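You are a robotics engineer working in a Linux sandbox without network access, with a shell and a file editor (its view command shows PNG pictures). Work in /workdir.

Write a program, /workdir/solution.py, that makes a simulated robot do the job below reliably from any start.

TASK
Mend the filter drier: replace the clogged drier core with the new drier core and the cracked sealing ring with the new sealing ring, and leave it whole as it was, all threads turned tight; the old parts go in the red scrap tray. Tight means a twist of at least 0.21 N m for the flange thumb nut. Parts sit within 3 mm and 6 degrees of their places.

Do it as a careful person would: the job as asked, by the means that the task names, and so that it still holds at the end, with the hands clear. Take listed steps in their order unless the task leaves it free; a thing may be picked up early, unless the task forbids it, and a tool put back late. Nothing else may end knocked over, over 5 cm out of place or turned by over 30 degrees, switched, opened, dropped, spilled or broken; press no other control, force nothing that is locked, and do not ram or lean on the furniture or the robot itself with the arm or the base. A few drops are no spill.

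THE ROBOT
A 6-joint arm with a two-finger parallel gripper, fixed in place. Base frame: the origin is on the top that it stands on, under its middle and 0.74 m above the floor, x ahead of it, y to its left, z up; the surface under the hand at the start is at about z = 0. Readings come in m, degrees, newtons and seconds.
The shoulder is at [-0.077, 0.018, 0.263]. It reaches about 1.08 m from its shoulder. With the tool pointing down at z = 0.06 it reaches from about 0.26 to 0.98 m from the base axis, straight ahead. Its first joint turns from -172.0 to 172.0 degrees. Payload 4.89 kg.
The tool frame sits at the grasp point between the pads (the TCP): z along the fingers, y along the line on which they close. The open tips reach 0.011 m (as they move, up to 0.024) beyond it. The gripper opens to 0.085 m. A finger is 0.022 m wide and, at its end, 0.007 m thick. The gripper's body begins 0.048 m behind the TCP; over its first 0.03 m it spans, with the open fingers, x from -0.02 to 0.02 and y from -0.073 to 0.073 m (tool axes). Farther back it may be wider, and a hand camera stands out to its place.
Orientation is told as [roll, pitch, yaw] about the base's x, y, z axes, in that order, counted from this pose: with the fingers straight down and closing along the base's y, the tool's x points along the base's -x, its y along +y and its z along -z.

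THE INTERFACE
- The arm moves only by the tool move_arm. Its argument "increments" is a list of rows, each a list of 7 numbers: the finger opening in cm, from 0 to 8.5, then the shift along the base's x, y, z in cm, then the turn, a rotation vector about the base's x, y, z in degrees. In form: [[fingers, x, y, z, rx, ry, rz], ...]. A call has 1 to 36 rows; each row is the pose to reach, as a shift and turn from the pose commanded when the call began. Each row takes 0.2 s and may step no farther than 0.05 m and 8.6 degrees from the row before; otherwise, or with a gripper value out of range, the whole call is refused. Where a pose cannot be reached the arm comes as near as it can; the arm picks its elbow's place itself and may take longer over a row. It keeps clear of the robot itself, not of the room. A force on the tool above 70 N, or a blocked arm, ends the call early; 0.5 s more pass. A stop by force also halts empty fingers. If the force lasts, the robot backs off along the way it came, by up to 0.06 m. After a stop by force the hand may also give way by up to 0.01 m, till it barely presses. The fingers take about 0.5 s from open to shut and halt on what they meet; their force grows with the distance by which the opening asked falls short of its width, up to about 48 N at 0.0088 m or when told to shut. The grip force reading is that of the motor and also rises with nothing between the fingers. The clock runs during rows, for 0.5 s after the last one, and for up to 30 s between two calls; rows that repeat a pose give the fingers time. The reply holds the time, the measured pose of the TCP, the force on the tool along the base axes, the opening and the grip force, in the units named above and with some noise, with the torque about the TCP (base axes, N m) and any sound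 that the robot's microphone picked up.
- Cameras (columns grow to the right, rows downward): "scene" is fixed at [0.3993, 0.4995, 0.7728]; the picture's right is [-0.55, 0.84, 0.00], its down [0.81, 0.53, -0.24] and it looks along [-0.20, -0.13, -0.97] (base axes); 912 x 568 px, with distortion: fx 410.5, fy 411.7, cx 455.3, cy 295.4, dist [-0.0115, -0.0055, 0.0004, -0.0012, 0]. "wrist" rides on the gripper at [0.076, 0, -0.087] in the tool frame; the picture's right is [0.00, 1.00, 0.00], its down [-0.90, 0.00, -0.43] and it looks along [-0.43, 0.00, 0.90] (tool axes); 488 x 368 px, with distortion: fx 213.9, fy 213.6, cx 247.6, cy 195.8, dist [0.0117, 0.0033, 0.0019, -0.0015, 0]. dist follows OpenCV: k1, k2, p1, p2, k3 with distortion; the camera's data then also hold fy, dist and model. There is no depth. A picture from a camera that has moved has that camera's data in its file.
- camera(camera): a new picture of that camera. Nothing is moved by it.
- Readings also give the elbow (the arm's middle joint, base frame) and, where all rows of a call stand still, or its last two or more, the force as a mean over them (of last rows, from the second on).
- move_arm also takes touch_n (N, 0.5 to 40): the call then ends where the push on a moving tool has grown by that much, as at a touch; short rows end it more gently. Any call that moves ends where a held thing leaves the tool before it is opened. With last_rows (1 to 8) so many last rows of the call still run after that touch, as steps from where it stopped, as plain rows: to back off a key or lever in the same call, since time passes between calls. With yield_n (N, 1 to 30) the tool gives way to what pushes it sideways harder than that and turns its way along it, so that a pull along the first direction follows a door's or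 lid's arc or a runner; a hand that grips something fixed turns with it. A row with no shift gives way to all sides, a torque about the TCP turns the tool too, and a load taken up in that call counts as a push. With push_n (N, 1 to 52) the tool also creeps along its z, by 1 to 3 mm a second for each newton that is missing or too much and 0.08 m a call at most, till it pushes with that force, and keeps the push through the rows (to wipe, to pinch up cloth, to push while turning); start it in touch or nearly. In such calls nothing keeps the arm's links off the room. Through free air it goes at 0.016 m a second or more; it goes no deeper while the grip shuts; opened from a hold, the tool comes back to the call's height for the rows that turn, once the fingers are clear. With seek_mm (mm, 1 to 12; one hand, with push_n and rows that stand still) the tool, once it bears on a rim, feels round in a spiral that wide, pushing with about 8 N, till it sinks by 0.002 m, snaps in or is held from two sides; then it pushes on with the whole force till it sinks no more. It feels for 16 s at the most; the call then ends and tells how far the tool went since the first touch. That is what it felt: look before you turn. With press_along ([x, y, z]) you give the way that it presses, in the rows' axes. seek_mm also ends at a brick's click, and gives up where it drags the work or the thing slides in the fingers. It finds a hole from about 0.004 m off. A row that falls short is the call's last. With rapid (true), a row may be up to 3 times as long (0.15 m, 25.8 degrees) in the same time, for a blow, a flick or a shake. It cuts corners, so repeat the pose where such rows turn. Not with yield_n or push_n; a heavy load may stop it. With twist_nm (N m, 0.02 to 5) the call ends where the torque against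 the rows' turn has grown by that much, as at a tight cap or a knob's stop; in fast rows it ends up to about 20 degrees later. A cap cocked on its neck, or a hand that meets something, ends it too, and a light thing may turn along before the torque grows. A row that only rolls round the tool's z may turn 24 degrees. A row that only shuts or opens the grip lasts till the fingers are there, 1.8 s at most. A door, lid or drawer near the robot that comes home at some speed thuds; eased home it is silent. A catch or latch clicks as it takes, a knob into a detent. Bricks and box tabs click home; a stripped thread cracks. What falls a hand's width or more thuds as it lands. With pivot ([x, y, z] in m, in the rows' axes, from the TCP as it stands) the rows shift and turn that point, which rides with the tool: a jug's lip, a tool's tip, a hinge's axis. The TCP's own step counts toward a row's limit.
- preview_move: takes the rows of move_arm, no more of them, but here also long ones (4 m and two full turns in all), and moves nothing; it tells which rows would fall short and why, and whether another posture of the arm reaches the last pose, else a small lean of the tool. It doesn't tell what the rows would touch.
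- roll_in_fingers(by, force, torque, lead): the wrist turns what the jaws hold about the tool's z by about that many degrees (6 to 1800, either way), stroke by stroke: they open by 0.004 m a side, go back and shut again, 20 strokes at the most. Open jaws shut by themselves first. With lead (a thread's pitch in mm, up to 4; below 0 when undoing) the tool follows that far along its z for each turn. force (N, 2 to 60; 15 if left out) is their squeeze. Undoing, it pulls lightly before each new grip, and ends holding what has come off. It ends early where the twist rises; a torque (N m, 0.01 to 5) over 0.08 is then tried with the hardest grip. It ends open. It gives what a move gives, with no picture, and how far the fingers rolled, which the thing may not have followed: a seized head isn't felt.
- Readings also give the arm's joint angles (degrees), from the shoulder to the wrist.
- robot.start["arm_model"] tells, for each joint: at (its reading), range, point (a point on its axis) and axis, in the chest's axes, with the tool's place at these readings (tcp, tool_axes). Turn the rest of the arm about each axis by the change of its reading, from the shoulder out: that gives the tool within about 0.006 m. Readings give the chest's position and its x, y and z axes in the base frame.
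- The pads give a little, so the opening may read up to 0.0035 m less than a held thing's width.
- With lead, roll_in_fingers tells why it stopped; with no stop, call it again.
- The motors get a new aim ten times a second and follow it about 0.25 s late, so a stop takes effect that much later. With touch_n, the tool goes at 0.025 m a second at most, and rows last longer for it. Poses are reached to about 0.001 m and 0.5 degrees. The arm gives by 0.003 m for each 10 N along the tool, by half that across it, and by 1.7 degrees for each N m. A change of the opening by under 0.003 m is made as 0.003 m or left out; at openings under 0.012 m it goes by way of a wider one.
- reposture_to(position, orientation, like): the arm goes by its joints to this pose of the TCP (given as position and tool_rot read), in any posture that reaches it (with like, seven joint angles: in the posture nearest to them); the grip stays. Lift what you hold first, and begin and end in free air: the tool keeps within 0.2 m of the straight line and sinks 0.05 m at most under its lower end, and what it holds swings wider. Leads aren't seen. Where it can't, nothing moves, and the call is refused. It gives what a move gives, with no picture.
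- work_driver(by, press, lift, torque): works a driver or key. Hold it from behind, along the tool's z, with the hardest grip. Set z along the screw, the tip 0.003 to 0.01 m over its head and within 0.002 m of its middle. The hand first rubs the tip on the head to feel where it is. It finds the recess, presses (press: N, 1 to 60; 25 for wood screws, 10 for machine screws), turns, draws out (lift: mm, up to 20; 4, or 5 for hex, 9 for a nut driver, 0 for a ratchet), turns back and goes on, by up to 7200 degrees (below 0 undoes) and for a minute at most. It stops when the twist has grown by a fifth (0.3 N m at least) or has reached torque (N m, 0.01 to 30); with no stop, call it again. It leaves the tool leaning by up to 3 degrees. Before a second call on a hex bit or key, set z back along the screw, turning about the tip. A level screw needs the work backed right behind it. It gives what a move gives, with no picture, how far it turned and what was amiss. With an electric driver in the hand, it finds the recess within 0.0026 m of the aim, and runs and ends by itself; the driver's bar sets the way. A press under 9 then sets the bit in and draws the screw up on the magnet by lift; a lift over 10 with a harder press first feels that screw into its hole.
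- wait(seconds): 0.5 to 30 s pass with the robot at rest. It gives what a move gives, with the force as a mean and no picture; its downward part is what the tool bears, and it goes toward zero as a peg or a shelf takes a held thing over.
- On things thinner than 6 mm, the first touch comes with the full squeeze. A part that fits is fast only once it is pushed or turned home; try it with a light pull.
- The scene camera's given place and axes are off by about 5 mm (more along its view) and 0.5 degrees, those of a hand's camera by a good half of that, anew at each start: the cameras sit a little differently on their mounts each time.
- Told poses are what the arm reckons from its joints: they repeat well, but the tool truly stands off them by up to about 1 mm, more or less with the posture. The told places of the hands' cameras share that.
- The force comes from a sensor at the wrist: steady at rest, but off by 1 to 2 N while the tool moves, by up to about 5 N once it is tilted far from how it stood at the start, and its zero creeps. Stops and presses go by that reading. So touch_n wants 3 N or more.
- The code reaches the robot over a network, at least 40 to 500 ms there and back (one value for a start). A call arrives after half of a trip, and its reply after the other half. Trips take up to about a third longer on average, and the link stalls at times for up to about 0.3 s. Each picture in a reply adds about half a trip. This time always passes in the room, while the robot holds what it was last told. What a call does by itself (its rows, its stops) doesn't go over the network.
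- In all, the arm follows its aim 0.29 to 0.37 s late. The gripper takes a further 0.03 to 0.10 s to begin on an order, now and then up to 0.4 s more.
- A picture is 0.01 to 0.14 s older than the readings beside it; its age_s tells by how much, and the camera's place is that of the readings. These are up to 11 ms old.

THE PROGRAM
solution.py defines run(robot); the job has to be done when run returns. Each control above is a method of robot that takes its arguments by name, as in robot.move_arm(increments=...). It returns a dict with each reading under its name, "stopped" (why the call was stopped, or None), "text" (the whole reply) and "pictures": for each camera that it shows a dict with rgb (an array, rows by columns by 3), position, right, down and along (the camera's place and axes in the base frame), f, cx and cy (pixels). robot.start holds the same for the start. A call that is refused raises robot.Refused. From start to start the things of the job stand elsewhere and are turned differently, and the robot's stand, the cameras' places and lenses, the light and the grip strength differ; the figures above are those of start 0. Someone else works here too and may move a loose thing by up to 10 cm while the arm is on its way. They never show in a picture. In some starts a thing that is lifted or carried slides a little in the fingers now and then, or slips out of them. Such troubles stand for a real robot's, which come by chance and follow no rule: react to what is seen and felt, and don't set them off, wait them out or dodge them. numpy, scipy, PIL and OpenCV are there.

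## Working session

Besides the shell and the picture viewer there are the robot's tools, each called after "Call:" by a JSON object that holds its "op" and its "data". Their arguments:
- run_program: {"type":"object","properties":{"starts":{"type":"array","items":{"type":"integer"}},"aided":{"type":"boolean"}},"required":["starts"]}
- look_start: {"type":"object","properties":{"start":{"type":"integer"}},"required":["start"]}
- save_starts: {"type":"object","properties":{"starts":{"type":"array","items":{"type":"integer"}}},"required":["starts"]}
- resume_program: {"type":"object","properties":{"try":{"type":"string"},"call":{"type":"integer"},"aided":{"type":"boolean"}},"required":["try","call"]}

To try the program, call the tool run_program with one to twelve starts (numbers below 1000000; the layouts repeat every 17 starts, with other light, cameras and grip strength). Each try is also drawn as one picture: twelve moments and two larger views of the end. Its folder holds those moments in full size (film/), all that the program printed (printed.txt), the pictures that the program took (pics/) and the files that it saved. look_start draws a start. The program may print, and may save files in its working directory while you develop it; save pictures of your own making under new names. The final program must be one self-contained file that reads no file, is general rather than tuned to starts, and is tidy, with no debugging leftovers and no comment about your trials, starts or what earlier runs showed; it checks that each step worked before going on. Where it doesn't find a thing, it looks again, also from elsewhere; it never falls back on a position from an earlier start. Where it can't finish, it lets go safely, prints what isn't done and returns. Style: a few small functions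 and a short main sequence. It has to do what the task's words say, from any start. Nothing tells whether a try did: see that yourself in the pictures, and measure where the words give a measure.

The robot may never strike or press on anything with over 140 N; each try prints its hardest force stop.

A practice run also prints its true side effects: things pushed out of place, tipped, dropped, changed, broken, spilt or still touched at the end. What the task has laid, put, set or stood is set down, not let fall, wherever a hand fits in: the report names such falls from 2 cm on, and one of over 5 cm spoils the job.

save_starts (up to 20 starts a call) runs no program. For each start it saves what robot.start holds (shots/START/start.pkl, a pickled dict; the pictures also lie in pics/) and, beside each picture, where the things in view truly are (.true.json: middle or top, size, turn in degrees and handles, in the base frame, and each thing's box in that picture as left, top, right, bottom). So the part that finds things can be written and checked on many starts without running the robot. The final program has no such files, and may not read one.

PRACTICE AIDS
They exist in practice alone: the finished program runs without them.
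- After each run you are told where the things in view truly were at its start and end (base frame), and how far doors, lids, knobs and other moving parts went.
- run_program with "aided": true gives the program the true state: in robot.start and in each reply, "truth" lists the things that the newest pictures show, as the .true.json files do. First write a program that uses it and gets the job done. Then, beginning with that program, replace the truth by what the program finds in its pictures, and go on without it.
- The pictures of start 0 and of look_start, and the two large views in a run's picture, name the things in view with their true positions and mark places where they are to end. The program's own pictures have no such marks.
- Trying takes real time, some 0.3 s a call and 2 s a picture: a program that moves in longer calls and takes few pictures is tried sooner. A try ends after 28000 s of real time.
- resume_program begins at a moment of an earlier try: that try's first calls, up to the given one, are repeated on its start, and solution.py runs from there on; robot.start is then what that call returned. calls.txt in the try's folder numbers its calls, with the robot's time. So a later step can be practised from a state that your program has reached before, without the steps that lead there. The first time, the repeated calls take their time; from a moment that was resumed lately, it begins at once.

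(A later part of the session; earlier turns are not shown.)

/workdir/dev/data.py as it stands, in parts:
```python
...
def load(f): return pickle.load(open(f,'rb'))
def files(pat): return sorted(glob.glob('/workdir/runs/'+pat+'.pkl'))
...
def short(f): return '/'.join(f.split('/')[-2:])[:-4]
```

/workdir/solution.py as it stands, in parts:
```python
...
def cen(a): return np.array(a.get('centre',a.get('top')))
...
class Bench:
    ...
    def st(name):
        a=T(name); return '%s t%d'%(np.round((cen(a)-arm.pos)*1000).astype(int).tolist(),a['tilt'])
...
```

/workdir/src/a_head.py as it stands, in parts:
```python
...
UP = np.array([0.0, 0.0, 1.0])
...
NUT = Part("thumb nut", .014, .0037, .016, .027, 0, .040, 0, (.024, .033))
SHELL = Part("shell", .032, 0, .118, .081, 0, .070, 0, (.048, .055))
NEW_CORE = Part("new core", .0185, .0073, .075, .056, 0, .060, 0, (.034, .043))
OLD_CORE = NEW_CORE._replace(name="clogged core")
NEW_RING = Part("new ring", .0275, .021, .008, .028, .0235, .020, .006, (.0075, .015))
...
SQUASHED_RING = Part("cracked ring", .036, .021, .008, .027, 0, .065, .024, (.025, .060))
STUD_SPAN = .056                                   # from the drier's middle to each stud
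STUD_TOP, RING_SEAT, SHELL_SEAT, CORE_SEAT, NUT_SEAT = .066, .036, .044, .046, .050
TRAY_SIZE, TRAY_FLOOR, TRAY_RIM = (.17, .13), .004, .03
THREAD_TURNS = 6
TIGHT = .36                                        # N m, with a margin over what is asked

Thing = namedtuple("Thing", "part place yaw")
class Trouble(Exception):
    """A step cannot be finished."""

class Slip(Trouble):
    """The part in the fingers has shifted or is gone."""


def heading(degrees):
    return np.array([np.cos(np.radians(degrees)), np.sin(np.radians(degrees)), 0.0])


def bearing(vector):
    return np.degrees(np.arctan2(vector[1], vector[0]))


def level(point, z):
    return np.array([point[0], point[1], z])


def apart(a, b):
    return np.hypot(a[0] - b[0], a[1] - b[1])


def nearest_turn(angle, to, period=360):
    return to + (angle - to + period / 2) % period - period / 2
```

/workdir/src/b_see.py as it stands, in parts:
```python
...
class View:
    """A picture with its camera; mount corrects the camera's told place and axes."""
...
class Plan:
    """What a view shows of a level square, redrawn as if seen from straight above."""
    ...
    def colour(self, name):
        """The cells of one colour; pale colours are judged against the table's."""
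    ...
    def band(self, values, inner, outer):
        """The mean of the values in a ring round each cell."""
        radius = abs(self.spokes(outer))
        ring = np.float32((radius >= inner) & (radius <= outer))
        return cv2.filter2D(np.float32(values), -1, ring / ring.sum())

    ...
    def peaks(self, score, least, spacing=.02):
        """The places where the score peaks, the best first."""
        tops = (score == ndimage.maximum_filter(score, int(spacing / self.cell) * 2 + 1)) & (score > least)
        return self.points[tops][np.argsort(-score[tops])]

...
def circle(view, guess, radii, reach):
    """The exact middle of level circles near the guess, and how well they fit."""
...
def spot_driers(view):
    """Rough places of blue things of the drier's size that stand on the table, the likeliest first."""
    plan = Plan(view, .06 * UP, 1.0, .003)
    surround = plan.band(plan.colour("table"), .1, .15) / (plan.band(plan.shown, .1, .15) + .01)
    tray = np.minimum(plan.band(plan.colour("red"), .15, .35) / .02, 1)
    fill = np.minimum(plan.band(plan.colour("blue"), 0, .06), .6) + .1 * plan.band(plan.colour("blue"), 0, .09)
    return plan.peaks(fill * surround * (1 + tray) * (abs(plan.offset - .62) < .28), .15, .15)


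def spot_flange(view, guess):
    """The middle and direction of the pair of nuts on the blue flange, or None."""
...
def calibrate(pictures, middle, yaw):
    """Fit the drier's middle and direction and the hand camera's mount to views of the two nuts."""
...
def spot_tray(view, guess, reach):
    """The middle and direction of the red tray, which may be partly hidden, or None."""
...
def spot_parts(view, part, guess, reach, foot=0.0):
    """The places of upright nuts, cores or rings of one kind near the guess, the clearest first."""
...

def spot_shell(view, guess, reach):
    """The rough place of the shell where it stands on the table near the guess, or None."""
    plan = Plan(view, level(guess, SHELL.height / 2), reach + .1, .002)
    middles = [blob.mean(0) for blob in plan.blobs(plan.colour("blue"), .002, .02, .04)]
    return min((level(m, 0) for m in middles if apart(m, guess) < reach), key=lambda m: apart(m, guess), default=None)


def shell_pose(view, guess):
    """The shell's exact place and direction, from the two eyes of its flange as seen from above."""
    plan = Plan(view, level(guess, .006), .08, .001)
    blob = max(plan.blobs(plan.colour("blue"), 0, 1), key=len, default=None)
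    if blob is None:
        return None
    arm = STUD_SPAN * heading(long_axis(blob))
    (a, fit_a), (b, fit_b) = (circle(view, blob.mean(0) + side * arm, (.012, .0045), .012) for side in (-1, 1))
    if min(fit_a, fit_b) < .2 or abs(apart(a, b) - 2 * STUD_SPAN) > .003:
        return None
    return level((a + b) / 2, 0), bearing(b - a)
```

```bash
cd /workdir; python3 - <<'E'
s=open('src/b_see.py').read()
s=s.replace('''    fill = np.minimum(plan.band(plan.colour("blue"), 0, .06), .6) + .1 * plan.band(plan.colour("blue"), 0, .09)
    return plan.peaks(fill * surround * (1 + tray) * (abs(plan.offset - .62) < .28), .15, .15)
''','''    fill = np.minimum(plan.band(plan.colour("blue"), 0, .06), .6)
    return plan.peaks(fill * surround * (1 + tray) * (abs(plan.offset - .62) < .28), .15, .15)
''')
a=s.index('def spot_shell'); b=s.index('def shell_pose')
s=s[:a]+'''def spot_shell(view, guess, reach, allowed):
    """The rough place of the shell where it stands on the allowed part of the table, or None."""
    plan = Plan(view, level(guess, SHELL.height / 2), reach + .08, .002)
    blobs = plan.blobs(plan.colour("blue") & allowed(plan.points), .002, .02, .04)
    return level(max(blobs, key=len).mean(0), 0) if blobs else None


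'''+s[b:]
s=s.replace('''    blob = max(plan.blobs(plan.colour("blue"), 0, 1), key=len, default=None)''','''    blob = max(plan.blobs(plan.colour("blue") & (plan.offset < .08), .002, 1), key=len, default=None)''')
open('src/b_see.py','w').write(s)
E
cat > src/c_arm.py <<'E'
# ---------------------------------------------------------------- moving

class Arm:
    """The robot, moved to absolute poses: a place, a yaw, and a pitch about the fingers' closing line."""

    CAMERA_BEHIND, SIDEWAYS, ROLL_LIMIT = .076, .127, 172

    def __init__(self, robot):
        self.robot, self.state = robot, robot.start
        self.axis = np.array(robot.start["arm_model"]["point"][0])
        self.opening = .085
        self.mount = np.zeros(6)
        self.load, self.side = None, 0.0      # the held part, and its offset along the closing line

    @property
    def position(self):
        return np.array(self.state["position"])

    @property
    def yaw(self):
        joints = self.state["joint angles"]
        return nearest_turn(self.state["tool_rot"][2], joints[0] - joints[-1])

    def neutral_yaw(self, place):
        """The yaw at which the wrist's last joint stands in the middle of its range at this place."""
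        return bearing(place - self.axis) - np.degrees(np.arcsin(self.SIDEWAYS / apart(place, self.axis)))

    def look(self, camera="wrist"):
        picture = self.robot.camera(camera=camera)["pictures"][camera]
        return View(picture, self.mount) if camera == "wrist" else View(picture)

    def holds(self, part):
        return part.width[0] < self.state["width"] < part.width[1] and self.state["gripper_force"] > 8

    def send(self, rows, **options):
        self.state = self.robot.move_arm(increments=np.array(rows, float).tolist(), **options)
        stopped = self.state["stopped"]
        if self.load and (not self.holds(self.load) or "left the tool" in (stopped or "")):
            raise Slip(f"the {self.load.name} slipped")
        return stopped

    def reach(self, to, yaw=None, pitch=0.0, step=.04, **options):
        """Head straight for a pose; returns why the move was stopped, if it was."""
        yaw = self.yaw if yaw is None else yaw
        if abs(yaw - self.yaw) > 170:
            self.reach((self.position + to) / 2, (yaw + self.yaw) / 2, pitch, step)
        start, shift = np.r_[self.state["tool_rot"][:2], self.yaw], to - self.position
        turn = [0, pitch, yaw] - start
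        count = int(np.clip(np.ceil(max(np.linalg.norm(shift) / step, np.linalg.norm(turn) / 8)), 1, 36))
        share = np.arange(1, count + 1)[:, None] / count
        turns = Rotation.from_euler("xyz", start + share * turn, True) * Rotation.from_euler("xyz", start, True).inv()
        rows = np.c_[np.full(count, 100 * self.opening), 100 * share * shift, turns.as_rotvec(degrees=True)]
        return self.send(rows, **options)

    def move(self, to, yaw=None, pitch=0.0, step=.04):
        if self.reach(to, yaw, pitch, step) or np.linalg.norm(self.position - to) > .006:
            raise Trouble(f"the hand did not get to {np.round(to, 3)}")

    def settle(self, to, yaw):
        for _ in range(2):
            if np.linalg.norm((self.position - to) * [1, 1, .5]) > .0009 or abs(self.yaw - yaw) > 1:
                self.move(to, yaw)

    def feel(self, z, force=4, step=.005, pitch=0.0):
        """Go slowly up or down to this height; True if something is touched on the way."""
        return bool(self.reach(level(self.position, z), None, pitch, step, touch_n=force))

    def insert(self, seat_z):
        """Lower the held part till the TCP is at its seat's height, feeling for the way in if need be."""
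        self.feel(seat_z - .008, 3, .003)
        if self.position[2] > seat_z + .003:
            self.send([[100 * self.opening, 0, 0, 0, 0, 0, 0]] * 4, push_n=6, seek_mm=4)
        return -.006 < self.position[2] - seat_z < .005

    def fingers(self, opening):
        self.opening = opening
        self.send([[100 * opening, 0, 0, 0, 0, 0, 0]] * 2)

    def grip(self, part, side=0.0):
        self.fingers(part.squeeze)
        if self.holds(part):
            self.load, self.side = part, side
        return bool(self.load)

    def release(self, opening):
        self.load = None
        self.fingers(opening)

    def strokes(self, turn, count, **options):
        """Turn a thumb nut stroke by stroke: shut, turn, open, turn back."""
        shut = [[0, 0, 0, 0, 0, 0, turn * share] for share in (0, .5, 1, 1)]
        opened = [[100 * STROKE_OPENING, 0, 0, 0, 0, 0, turn * share] for share in (1, .5, 0, 0)]
        self.opening = STROKE_OPENING
        return self.send((shut + opened) * count, **options)

    def swing(self, place):
        """Rise and go round the base's axis till the hand is in line with the place."""
        self.reach(level(self.position, max(self.position[2], HIGH)))
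        start, radius, z = bearing(self.position - self.axis), apart(self.position, self.axis), self.position[2]
        end = bearing(place - self.axis)
        for angle in np.linspace(start, end, int(abs(end - start) / 15) + 2)[1:]:
            self.reach(level(self.axis + radius * heading(angle), z))


def hand_shape(opening, load=None, side=0.0):
    """The hand and its load as upright cylinders: x, y, radius and lowest z, counted from the TCP."""
    half = opening / 2
    finger = [(half + .004, .011, -.024), (half + .018, .016, .016), (half / 2 + .035, .02, .04), (.05, .025, .06)]
    shape = [(0, sign * y, radius, z) for y, radius, z in finger for sign in (1, -1)]
    shape += [(0, 0, .04, .048), (0, 0, .06, .09), (-Arm.CAMERA_BEHIND, 0, .03, .06)]
    if load:
        shape += [(x, side, radius, -load.grip) for x, radius, _ in part_shape(load)]
    return np.array(shape)


def part_shape(part):
    """A part as upright cylinders: offset along its yaw, radius and height."""
    flange = [(sign * .05, .02, .008) for sign in (1, -1)] if part is SHELL else []
    return [(0, part.radius, part.height)] + flange


class Bench:
    """What stands where round the drier, and the ways and places that this leaves free."""

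    def __init__(self, middle, yaw):
        self.middle, self.yaw = middle, yaw
        self.along, self.across = heading(yaw), heading(yaw + 90)
        self.top = SHELL_SEAT + SHELL.height           # of whatever stands on the drier's middle
        self.tray = None                               # middle and direction
        self.spare = Counter([NEW_CORE, NEW_RING])     # the parts that should lie on the table
        self.loose = []                                # the things seen there
        self.nut_places = {}                           # where each stud's nut was left

    def at(self, along, across, z=0.0):
        return self.middle + along * self.along + across * self.across + z * UP

    def on_table(self, points):
        """Whether the points lie in the working area and off the drier."""
        along, across = (points - self.middle) @ self.along, (points - self.middle) @ self.across
        return (abs(along) < .45) & (across > -.4) & (across < .25) & ((abs(along) > .08) | (abs(across) > .045))

    def obstacles(self, skip=None):
        """Upright cylinders (x, y, radius, top) for the drier, the leaflet behind it, the tray and loose parts."""
        found = [(self.middle, .027, self.top)]
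        found += [(self.at(a, 0), .036, STUD_TOP) for a in np.linspace(-.05, .05, 5)]
        found += [(self.at(a, 0), .014, .035) for a in (-.11, -.09, .09, .11)]
        found += [(self.at(a, b), .01, .008) for a in (-.072, .072) for b in (-.033, .033)]
        found += [(self.at(a, b), .04, z) for a in np.linspace(-.18, .18, 10)
                  for b, z in ((.29, .17), (.35, .26), (.41, .38))]
        if self.tray:
            middle, yaw = self.tray
            found += [(middle + a * heading(yaw) + b * heading(yaw + 90), .025, TRAY_RIM)
                      for a in np.linspace(-.06, .06, 5) for b in (-.04, 0, .04)]
        found += [(thing.place + x * heading(thing.yaw), radius, thing.place[2] + top)
                  for thing in self.loose if thing is not skip for x, radius, top in part_shape(thing.part)]
        return np.array([(*place[:2], radius, top) for place, radius, top in found])

    @staticmethod
    def gaps(shape, place, yaw, obstacles):
        """The sideways and the upward gap from each cylinder of the shape to each obstacle."""
        axes = (place + shape[:, :1] * heading(yaw) + shape[:, 1:2] * heading(yaw + 90))[:, None, :2]
        sideways = np.linalg.norm(axes - obstacles[:, :2], axis=2) - shape[:, 2:3] - obstacles[:, 2]
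        return sideways, place[2] + shape[:, 3:] - obstacles[:, 3]

    def room(self, shape, place, yaw, obstacles):
        return np.maximum(*self.gaps(shape, place, yaw, obstacles)).min()

    def clear_height(self, shape, start, start_yaw, end, end_yaw):
        """The lowest height of the TCP at which the shape gets from one pose to the other."""
        obstacles, height = self.obstacles(), 0.0
        for share in np.linspace(0, 1, 41):
            place, yaw = level(start + share * (end - start), 0), start_yaw + share * (end_yaw - start_yaw)
            sideways, upward = self.gaps(shape, place, yaw, obstacles)
            height = max(height, .012 - upward[sideways < .01].min(initial=1))
        return height

    def best_grasp(self, arm, thing, liked_yaw):
        """The TCP's place, its yaw and the part's offset for the roomiest grip near the liked yaw."""
        part, neutral = thing.part, arm.neutral_yaw(thing.place)
        if part is SHELL:
            return thing.place + part.grip * UP, nearest_turn(thing.yaw, liked_yaw, 180), 0.0
        shape, obstacles = hand_shape(part.opening), self.obstacles(thing)
        yaws = [yaw for yaw in liked_yaw + np.arange(-360, 361, 10) if abs(yaw - neutral) < 165]
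        grasps = [(thing.place + part.grip * UP - side * heading(yaw + 90), yaw, side)
                  for yaw in yaws for side in (part.side, -part.side)]
        return max(grasps, key=lambda g: min(self.room(shape, *g[:2], obstacles), .015) - 3e-5 * abs(g[1] - liked_yaw))

    def free_place(self, part, near):
        """A place on the table close by, with room for the part and for the hand round it."""
        obstacles = self.obstacles()
        size = max(abs(x) + radius for x, radius, _ in part_shape(part))
        margins = obstacles[:, 2] + size + .4 * np.clip(obstacles[:, 3], part.height, .16)

        def merit(place):
            gap = (np.linalg.norm(obstacles[:, :2] - place[:2], axis=1) - margins).min()
            return min(gap, .02) - .05 * apart(place, near)

        return max((self.at(a, b) for a in np.linspace(-.2, .2, 41) for b in np.linspace(-.22, .2, 43)), key=merit)

    def stroke_range(self, arm, side):
        """The yaws between which the hand can turn a nut, with its camera away from the shell."""
        neutral = arm.neutral_yaw(self.at(side * STUD_SPAN, 0))
        inward = nearest_turn(self.yaw + 90 + 90 * side, neutral)
        low, high = max(inward - 37, neutral - arm.ROLL_LIMIT), min(inward + 37, neutral + arm.ROLL_LIMIT)
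        stroke = min(46, high - low)
        low = np.clip(inward - stroke / 2, low, high - stroke)
        return low, low + stroke


def travel(arm, bench, to, yaw):
    """Go up, over and down to a pose, no higher than the way needs."""
    shape = hand_shape(arm.state["width"], arm.load, arm.side)
    height = max(to[2], bench.clear_height(shape, arm.position, arm.yaw, to, yaw))
    if arm.position[2] < height - .003:
        arm.move(level(arm.position, height))
    arm.move(level(to, height), yaw)
    if height > to[2] + .001:
        arm.move(to, yaw)


E
cat > src/d_job.py <<'E'
# ---------------------------------------------------------------- finding

def measure_drier(arm, guess):
    """Look the guess over from above; if it is the drier, measure it and the hand camera on its nuts."""
    arm.swing(guess)
    for _ in range(3):
        yaw = arm.neutral_yaw(guess) + 90
        arm.move(level(guess + arm.CAMERA_BEHIND * heading(yaw), HIGH), yaw)
        view = arm.look()
        flange = spot_flange(view, guess)
        if flange and apart(flange[0], guess) < .04:
            break
        guess = flange[0] if flange else min(spot_driers(view), key=lambda p: apart(p, guess), default=guess)
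    else:
        return None
    rough = Bench(flange[0], nearest_turn(flange[1], arm.neutral_yaw(guess), 180))
    pictures = []
    for across, turn in ((.04, 90), (-.04, 90), (-.04, -90), (.04, -90)):
        arm.move(rough.at(0, across, .2), rough.yaw + turn)
        pictures.append(arm.look().picture)
    fit = calibrate(pictures, rough.middle, rough.yaw)
    if fit is None:
        return None
    middle, yaw, arm.mount = fit
    return Bench(middle, yaw)


def find_drier(arm):
    for direction in (None, 0, 45, 90, -45, -90):
        if direction is not None:
            lookout = level(.55 * heading(direction), HIGH)
            arm.swing(lookout)
            arm.move(lookout, arm.neutral_yaw(lookout))
        for camera in ("scene", "wrist"):
            for guess in spot_driers(arm.look(camera))[:1]:
                bench = measure_drier(arm, guess)
                if bench:
                    return bench
    raise Trouble("the drier is not to be seen")


def spot_things(view, bench, part, guess, reach):
    """The parts of one kind that stand on the table near the guess."""
    if part is SHELL:
        place = spot_shell(view, guess, reach, bench.on_table)
        return [] if place is None else [Thing(SHELL, place, bench.yaw)]
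    return [Thing(part, place, bench.yaw) for place in spot_parts(view, part, guess, reach) if bench.on_table(place)]


def survey(arm, bench):
    """Find the tray and the spare parts afresh, from further places while some are missing."""
    tray, loose = None, []
    for along, across, turn in ((0, -.03, 90), (0, .03, -90), (-.16, 0, -90), (.16, 0, -90), (0, -.15, 90)):
        travel(arm, bench, bench.at(along, across, .33), bench.yaw + turn)
        view = arm.look()
        tray = tray or spot_tray(view, bench.middle, .4)
        for part in +bench.spare:
            for thing in spot_things(view, bench, part, bench.middle, .45):
                known = [other.place for other in loose if other.part is part]
                if len(known) < bench.spare[part] and all(apart(thing.place, place) > .025 for place in known):
                    loose.append(thing)
        missing = bench.spare - Counter(thing.part for thing in loose)
        if tray and not missing:
            break
    bench.tray, bench.loose = tray, loose
    if not tray:
        raise Trouble("the scrap tray is not to be seen")
    return missing


# ---------------------------------------------------------------- picking up and putting down

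def look_closer(arm, bench, thing, liked_yaw):
    """Hover over a loose thing and measure it; None if it is not in sight there."""
    place, yaw, _ = bench.best_grasp(arm, thing, liked_yaw)
    if thing.part is SHELL:
        travel(arm, bench, level(place + arm.CAMERA_BEHIND * heading(yaw), .2), yaw)
        pose = shell_pose(arm.look(), thing.place)
        return pose and Thing(SHELL, *pose)
    travel(arm, bench, level(place, thing.place[2] + thing.part.height + .075), yaw)
    places = spot_parts(arm.look(), thing.part, thing.place, .05, thing.place[2])
    return thing._replace(place=min(places, key=lambda p: apart(p, thing.place))) if places else None


def still_there(view, thing, yaw):
    mark, radii = thing.place + thing.part.height * UP, (thing.part.radius, thing.part.bore)
    if thing.part is SHELL:
        mark, radii = thing.place - STUD_SPAN * heading(yaw) + .006 * UP, FLANGE_EYE
    seen, fit = circle(view, mark, radii, .006)
    return fit > .14 and apart(seen, mark) < .0025


def pick_up(arm, bench, part, near, liked_yaw):
    """Take the loose part of this kind that lies nearest to a place."""
    things = [thing for thing in bench.loose if thing.part is part]
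    if not things:
        raise Trouble(f"the {part.name} is not to be seen")
    thing = min(things, key=lambda other: apart(other.place, near))
    arm.fingers(part.opening)
    for _ in range(3):
        seen = look_closer(arm, bench, thing, liked_yaw)
        if seen is None:
            raise Retry(f"the {part.name} is not where it was")
        bench.loose = [seen if other is thing else other for other in bench.loose]
        thing, shift = seen, apart(seen.place, thing.place)
        if shift < .008:
            break
    place, yaw, side = bench.best_grasp(arm, thing, liked_yaw)
    above = level(place, thing.place[2] + part.height + .04)
    travel(arm, bench, above, yaw)
    arm.settle(above, yaw)
    if not still_there(arm.look(), thing, yaw) or arm.feel(place[2]) or not arm.grip(part, side):
        raise Retry(f"the {part.name} was not gripped")
    bench.loose = [other for other in bench.loose if other is not thing]


def set_down(arm, floor=0.0):
    """Lower the held part till it stands on the floor below, let go and rise."""
    part = arm.load
    arm.move(level(arm.position, min(arm.position[2], floor + part.grip + .018)))
    arm.feel(floor + part.grip - .004 - .008 * (part.height > .01), 3, .003)
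    arm.release(part.opening)
    arm.move(level(arm.position, floor + part.height + .05))


def park(arm, bench):
    """Stand the held part on a free place of the table."""
    part = arm.load
    place = bench.free_place(part, arm.position)
    tcp, yaw, side = bench.best_grasp(arm, Thing(part, place, bench.yaw), arm.yaw)
    travel(arm, bench, level(place - arm.side * heading(yaw + 90), part.grip + .018), yaw)
    set_down(arm)
    bench.loose.append(Thing(part, place, yaw))
    return place


def let_go(arm, bench):
    """Leave the hand empty and clear, without dropping what it still holds."""
    if arm.load and arm.holds(arm.load):
        try:
            arm.feel(max(arm.position[2], bench.top + arm.load.grip + .01), 20)
            park(arm, bench)
        except Slip:
            pass
    arm.load = None
    if arm.state["gripper_force"] > 8:
        arm.fingers(arm.state["width"] + .008)
    arm.move(level(arm.position, max(arm.position[2], .2)))


def scrap(arm, bench, along):
    """Set the held part down in the tray, so far along it from its middle."""
    part = arm.load
    for _ in range(3):
        middle, yaw = bench.tray
        place = middle + along * heading(nearest_turn(yaw, bench.yaw, 180))
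        travel(arm, bench, level(place - arm.side * heading(arm.yaw + 90), TRAY_RIM + part.grip + .03), arm.yaw)
        bench.tray = spot_tray(arm.look(), middle, .12) or bench.tray
        if apart(bench.tray[0], middle) < .015:
            break
    set_down(arm, TRAY_FLOOR)


# ---------------------------------------------------------------- the steps

def grip_on_drier(arm, bench, part, z):
    """Come down round the part that sits on the drier's middle and grip it with the TCP at this height."""
    arm.fingers(part.opening)
    above = bench.at(0, 0, max(bench.top + .025, z + .02))
    travel(arm, bench, above, bench.yaw)
    arm.settle(above, bench.yaw)
    if arm.feel(z) or not arm.grip(part):
        raise Retry(f"the {part.name} was not gripped")


def take_nut_off(arm, bench, side):
    if side in bench.nut_places:
        return
    stud = bench.at(side * STUD_SPAN, 0)
    low, high = bench.stroke_range(arm, side)
    arm.fingers(STROKE_OPENING)
    travel(arm, bench, level(stud, .12), low)
    arm.settle(level(stud, .097), low)
    if arm.feel(NUT_GRIP):
        raise Retry("the fingers did not get round the nut")
    for turns in np.arange(0, THREAD_TURNS + 3, 4 * min(high - low, 45) / 360):
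        arm.settle(level(stud, NUT_GRIP + .004 * min(turns / 5, 1)), low)
        if turns > THREAD_TURNS + .2:
            if not arm.grip(NUT):
                raise Trouble("the nut is not on its stud")
            arm.move(arm.position, high)
            if not arm.feel(.1, 6, .002):
                break
            arm.release(STROKE_OPENING)
            arm.move(level(stud, NUT_GRIP + .004), low)
        if arm.strokes(high - low, 4):
            raise Retry("a stroke on the nut was blocked")
    else:
        raise Trouble("the nut does not come off")
    bench.spare[NUT] += 1
    bench.nut_places[side] = stud
    bench.nut_places[side] = park(arm, bench)


def take_shell_off(arm, bench):
    if bench.spare[SHELL]:
        return
    grip_on_drier(arm, bench, SHELL, SHELL_SEAT + SHELL.grip)
    if arm.feel(arm.position[2] + .025, 25):
        arm.release(SHELL.opening)
        raise Trouble("the shell does not come off")
    bench.top = CORE_SEAT + OLD_CORE.height
    arm.move(level(arm.position, bench.top + SHELL.grip + .012), step=.02)
    bench.spare[SHELL] += 1
    park(arm, bench)


def scrap_core(arm, bench):
    grip_on_drier(arm, bench, OLD_CORE, CORE_SEAT + OLD_CORE.grip)
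    if arm.feel(STUD_TOP + OLD_CORE.grip + .012, 45):
        arm.release(OLD_CORE.opening)
        raise Trouble("the clogged core does not come out")
    bench.top = STUD_TOP
    scrap(arm, bench, .04)


def scrap_ring(arm, bench):
    grip_on_drier(arm, bench, SQUASHED_RING, RING_SEAT + .021)
    arm.move(level(arm.position, .11), step=.005)
    scrap(arm, bench, -.035)


def fit_ring(arm, bench):
    pick_up(arm, bench, NEW_RING, bench.middle, bench.yaw)
    above = bench.at(0, -.96 * arm.side, STUD_TOP + NEW_RING.grip + .006)
    travel(arm, bench, above, bench.yaw)
    arm.settle(above, bench.yaw)
    arm.feel(.075, 3, .002)
    arm.release(.014)
    arm.move(level(arm.position, .11))
    arm.fingers(.065)
    seen = spot_parts(arm.look(), NEW_RING, bench.middle, .02, RING_SEAT)
    if not seen or apart(seen[0], bench.middle) > .002:
        raise Retry("the new ring is not in its seat")
    bench.spare[NEW_RING] -= 1


def fit_core(arm, bench):
    pick_up(arm, bench, NEW_CORE, bench.middle, bench.yaw)
    above = bench.at(0, 0, STUD_TOP + NEW_CORE.grip + .01)
    travel(arm, bench, above, bench.yaw)
    arm.settle(above, bench.yaw)
    top = arm.position + (NEW_CORE.height - NEW_CORE.grip) * UP
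    if apart(circle(arm.look(), top, (NEW_CORE.radius, NEW_CORE.bore), .015)[0], top) > .0035:
        raise Slip("the new core has shifted in the fingers")
    if not arm.insert(CORE_SEAT + NEW_CORE.grip):
        raise Retry("the new core does not go onto its spigot")
    arm.release(NEW_CORE.opening)
    bench.top = CORE_SEAT + NEW_CORE.height
    arm.move(bench.at(0, 0, bench.top + .06))
    seen = spot_parts(arm.look(), NEW_CORE, bench.middle, .02, CORE_SEAT)
    if not seen or apart(seen[0], bench.middle) > .003:
        raise Trouble("the new core is not in its seat")
    bench.spare[NEW_CORE] -= 1


def fit_shell(arm, bench):
    pick_up(arm, bench, SHELL, bench.middle, bench.yaw)
    above = bench.at(0, 0, bench.top + SHELL.grip + .008)
    travel(arm, bench, above, bench.yaw)
    arm.settle(above, bench.yaw)
    arm.feel(STUD_TOP + SHELL.grip + .004)
    if not arm.insert(SHELL_SEAT + SHELL.grip):
        raise Retry("the shell does not go onto its studs")
    arm.release(SHELL.opening)
    bench.top = SHELL_SEAT + SHELL.height
    bench.spare[SHELL] -= 1
    arm.move(level(arm.position, bench.top + .04))


def tighten(arm, stud, low, high):
    """Inch a seated nut on till the wrist feels the full twist; True if it is tight."""
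    arm.fingers(STROKE_OPENING)
    arm.settle(level(stud, NUT_GRIP), arm.yaw if arm.yaw > low + 20 else min(arm.yaw + 45, high))
    zero, twist = arm.state["ft_torque"][2], 0.0
    arm.fingers(0)
    while twist < TIGHT and arm.yaw > low + 1:
        arm.send([[0, 0, 0, 0, 0, 0, -2.5]])
        twist = max(twist, arm.state["ft_torque"][2] - zero)
    arm.fingers(STROKE_OPENING)
    return twist > .8 * TIGHT


def fit_nut(arm, bench, side):
    stud = bench.at(side * STUD_SPAN, 0)
    low, high = bench.stroke_range(arm, side)
    pick_up(arm, bench, NUT, bench.nut_places[side], high)
    above = level(stud, STUD_TOP + NUT.grip + .005)
    travel(arm, bench, above, high)
    arm.settle(above, high)
    if not arm.insert(NUT_GRIP + .004):
        raise Retry("the nut does not go onto its stud")
    arm.load = None
    bench.spare[NUT] -= 1
    arm.strokes(low - high, 1)
    for turns in np.arange(0, THREAD_TURNS + 3, 4 * min(high - low, 45) / 360):
        arm.settle(level(stud, NUT_GRIP + .004 * max(1 - turns / 4, 0)), high)
        if arm.strokes(low - high, 4, twist_nm=.15) and tighten(arm, stud, low, high):
            break
    else:
        raise Trouble("the nut does not get tight")
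    arm.move(level(stud, .12))
    if turns < THREAD_TURNS - 2:
        raise Trouble("the nut binds before it is down")


def carry_out(arm, bench, step, *details):
    """Do one step, each time after a fresh look at the table; a mishap is cleared and the step tried again."""
    for _ in range(TRIES):
        survey(arm, bench)
        try:
            return step(arm, bench, *details)
        except Retry as mishap:
            print(f"Trying again: {mishap}.")
            let_go(arm, bench)
    raise Trouble("it went wrong at every try")


def run(robot):
    steps = [("take the near nut off", take_nut_off, -1), ("take the far nut off", take_nut_off, 1),
             ("take the shell off", take_shell_off), ("scrap the clogged core", scrap_core),
             ("scrap the cracked ring", scrap_ring), ("fit the new ring", fit_ring), ("fit the new core", fit_core),
             ("fit the shell", fit_shell), ("tighten the far nut", fit_nut, 1), ("tighten the near nut", fit_nut, -1)]
    arm, bench = Arm(robot), None
    try:
        bench = find_drier(arm)
        while steps:
            carry_out(arm, bench, *steps[0][1:])
            steps.pop(0)
        print("Done: the drier is mended and the old parts are in the scrap tray.")
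    except (Trouble, robot.Refused) as trouble:
        print(f"Not done ({trouble}): " + ", ".join(step[0] for step in steps) + ".")
    if bench:
        try:
            let_go(arm, bench)
        except (Trouble, robot.Refused) as trouble:
            print(f"Not clear of the work: {trouble}.")
E
python3 - <<'E'
s=open('/workdir/src/a_head.py').read()
s=s.replace('''class Slip(Trouble):''','''class Retry(Trouble):
    """A step went wrong in a way that another try may mend."""


class Slip(Retry):''')
s=s.replace('''THREAD_TURNS = 6
''','''FLANGE_EYE = .012, .0045                           # radii of the flange's round ends and of their holes
THREAD_TURNS = 6
NUT_GRIP, STROKE_OPENING = .081, .036              # the TCP's height and the fingers' opening at a seated nut
HIGH = .42                                         # a height of the TCP that clears everything on the table
TRIES = 6
''').replace("STUD_TOP, RING_SEAT, SHELL_SEAT, CORE_SEAT, NUT_SEAT = .066, .036, .044, .046, .050","STUD_TOP, RING_SEAT, SHELL_SEAT, CORE_SEAT = .066, .036, .044, .046")
open('/workdir/src/a_head.py','w').write(s)
s=open('/workdir/src/b_see.py').read().replace("(.012, .0045)","FLANGE_EYE"); open('/workdir/src/b_see.py','w').write(s)
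E
cat > dev/spy.py <<'E'


# ======== development harness
import builtins, pickle, sys, traceback
_log=open('log.txt','w')
def log(*a): builtins.print(*a,file=_log,flush=True)
def print(*a): builtins.print(*a); log('>>>',*a)
def _stack():
    f=sys._getframe(2); n=[]
    while f:
        c=f.f_code.co_name
        if c=='run': break
        if c not in('send','reach','carry_out','_run','look','<listcomp>','<genexpr>','<lambda>'): n.append(c)
        f=f.f_back
    return n[::-1]
class Spy:
    def __init__(s,robot): s.r=robot; s.start=robot.start; s.Refused=robot.Refused; s.n=0; s.k=0; s.state=robot.start
    def move_arm(s,**kw):
        r=s.state=s.r.move_arm(**kw); s.n+=1; p=np.array(r['position'])
        ex=[l[:90] for l in r['text'].split('\n') if l.split(':')[0] not in ('clock','position','tool_rot','contact_force','ft_torque','width','gripper_force','joint angles','elbow','chest position','chest axes',"joints allow a turn about the tool's z of",'mean force','stops so far')]
        R=Rotation.from_euler('xyz',r['tool_rot'],True).inv()
        t=[(a['name'].split()[-1],np.round(R.apply(np.array(a['centre'])-p)*1000).astype(int).tolist(),a['tilt']) for a in r.get('truth',[]) if 'centre' in a and np.linalg.norm((np.array(a['centre'])-p)*[1,1,.6])<.036]
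        log(s.n,'/'.join(_stack()),'t%.0f'%r['clock'],np.round(p*1000,1).tolist(),'%.0f'%r['tool_rot'][2],'F',np.round(r.get('mean force',r['contact_force'])).astype(int).tolist(),'Tz',r['ft_torque'][2],'w%.1f f%.0f'%(r['width']*1000,r['gripper_force']),t or '',ex or '')
        return r
    def wait(s,**kw):
        r=s.state=s.r.wait(**kw); s.n+=1; log(s.n,'wait'); return r
    def camera(s,camera):
        r=s.r.camera(camera=camera); s.n+=1; st=_stack(); tag=st[-1]
        fr=sys._getframe(1).f_locals.get('self')
        pickle.dump({'pic':dict(r['pictures'][camera]),'pos':s.state['position'],'rot':s.state['tool_rot'],'w':s.state['width'],'truth':r.get('truth'),'tag':'/'.join(st),'mount':getattr(fr,'mount',None)},open(f'p{s.n:03d}_{tag}.pkl','wb'))
        log(s.n,'SHOT','/'.join(st)); return r
_survey=survey
def survey(arm,bench,*a,**k):
    m=_survey(arm,bench,*a,**k)
    log('   seen',[(t.part.name,np.round(t.place*1000).astype(int).tolist()) for t in bench.loose],'tray',np.round(bench.tray[0]*1000),bench.tray[1],'missing',m and [p.name for p in m]); return m
_find=find_drier
def find_drier(arm):
    b=_find(arm); log('   drier',b.middle,b.yaw,arm.mount); return b
_carry=carry_out
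def carry_out(arm,bench,step,*d):
    pickle.dump(dict(n=arm.robot.n,arm={k:v for k,v in arm.__dict__.items() if k in('mount','opening')},bench=repr(bench.__dict__)),open('state_%03d.pk'%arm.robot.n,'wb'))
    log('=== step',step.__name__,d,'call',arm.robot.n); return _carry(arm,bench,step,*d)
_run=run
def run(robot):
    try: _run(Spy(robot))
    except Exception: print('CRASH',traceback.format_exc())
E
cat > dev/build.sh <<'E'
#!/bin/bash
cd /workdir; cat src/a_head.py src/b_see.py src/c_arm.py src/d_job.py > dev/prog.py
if [ "$1" = final ]; then cp dev/prog.py solution.py; else cat dev/prog.py dev/spy.py $@ > solution.py; fi
python3 -c "import ast;ast.parse(open('/workdir/solution.py').read())"; python3 -m pyflakes dev/prog.py 2>/dev/null; wc -l dev/prog.py
E
chmod +x dev/build.sh; dev/build.sh; cat > dev/t7.py <<'E'
import sys,os,time; sys.path.insert(0,'dev')
from prog import *; from data import *
np.set_printoptions(precision=1,suppress=True,linewidth=200)
M=load('dev/mounts.pkl')
for f in files('01[25]_start*/p*_shellparked')+files('01[25]_start*/p*_findshell'):
    d=load(f); v=View(d['pic'],M[f.split('/')[-2]]); sh=things(d,'drier shell')[0]; c=cen(sh)
    a=level(c,.006)-STUD_SPAN*heading(d['rot'][2]); q,fit=circle(v,a,FLANGE_EYE,.006)
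    print(short(f),(q-a)*1000,'%.2f'%fit,shell_pose(v,c))
for f in files('01[25]_start*/p*_ringin')+files('01[25]_start*/p*_corein'):
    d=load(f); v=View(d['pic'],M[f.split('/')[-2]]); ring='ring' in f; c=cen(things(d,'new sealing ring' if ring else 'new drier core')[0])
    print(short(f),[(p-c)*1000 for p in spot_parts(v,NEW_RING if ring else NEW_CORE,c,.02,RING_SEAT if ring else CORE_SEAT)])
for f in files('01[25]_start*/p*_tray')+files('01[25]_start*/p*_tray2'):
    d=load(f); v=View(d['pic'],M[f.split('/')[-2]]); c=cen(things(d,'scrap')[0]); t=spot_tray(v,c,.12); print(short(f),t and ((t[0]-c)*1000,t[1]))
E
python3 dev/t7.py
```

```text
832 dev/prog.py
012_start1/p21_shellparked [ 0.4 -1.   0. ] 0.40 (array([0.4, 0.5, 0. ]), np.float64(-88.68607785790692))
015_start12/p20_shellparked [-0.2 -0.6 -0. ] 0.40 None
015_start25/p20_shellparked [-1.2 -1.3 -0. ] 0.42 None
015_start31/p20_shellparked [-0.4 -0.7 -0. ] 0.35 (array([0.3, 0.5, 0. ]), np.float64(-88.5590031452445))
015_start32/p20_shellparked [-0.9 -1.   0. ] 0.45 (array([0.6, 0.2, 0. ]), np.float64(46.37983762544546))
012_start1/p44_findshell [ 0.3 -0.8 -0. ] 0.36 None
015_start32/p43_findshell [-1.  -0.7  0. ] 0.46 None
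012_start1/p37_ringin [array([ 0.4, -0.4, -4. ])]
015_start32/p36_ringin [array([-1. ,  0.4, -4. ])]
012_start1/p43_corein [array([ -0.2,   0.3, -38. ])]
015_start32/p42_corein [array([  0.4,   0.3, -38. ])]
012_start1/p24_tray (array([ 2., -2., -4.]), 90)
015_start12/p23_tray (array([ 0., -2., -4.]), 90)
015_start25/p23_tray (array([-1.2, -2.4, -4. ]), 90)
015_start31/p23_tray (array([-1., -2., -4.]), 90)
015_start32/p23_tray (array([-1.2, -1.2, -4. ]), 45)
012_start1/p30_tray2 (array([ 4.,  0., -4.]), 90)
015_start32/p29_tray2 (array([ 0.4, -2.8, -4. ]), 42)
```

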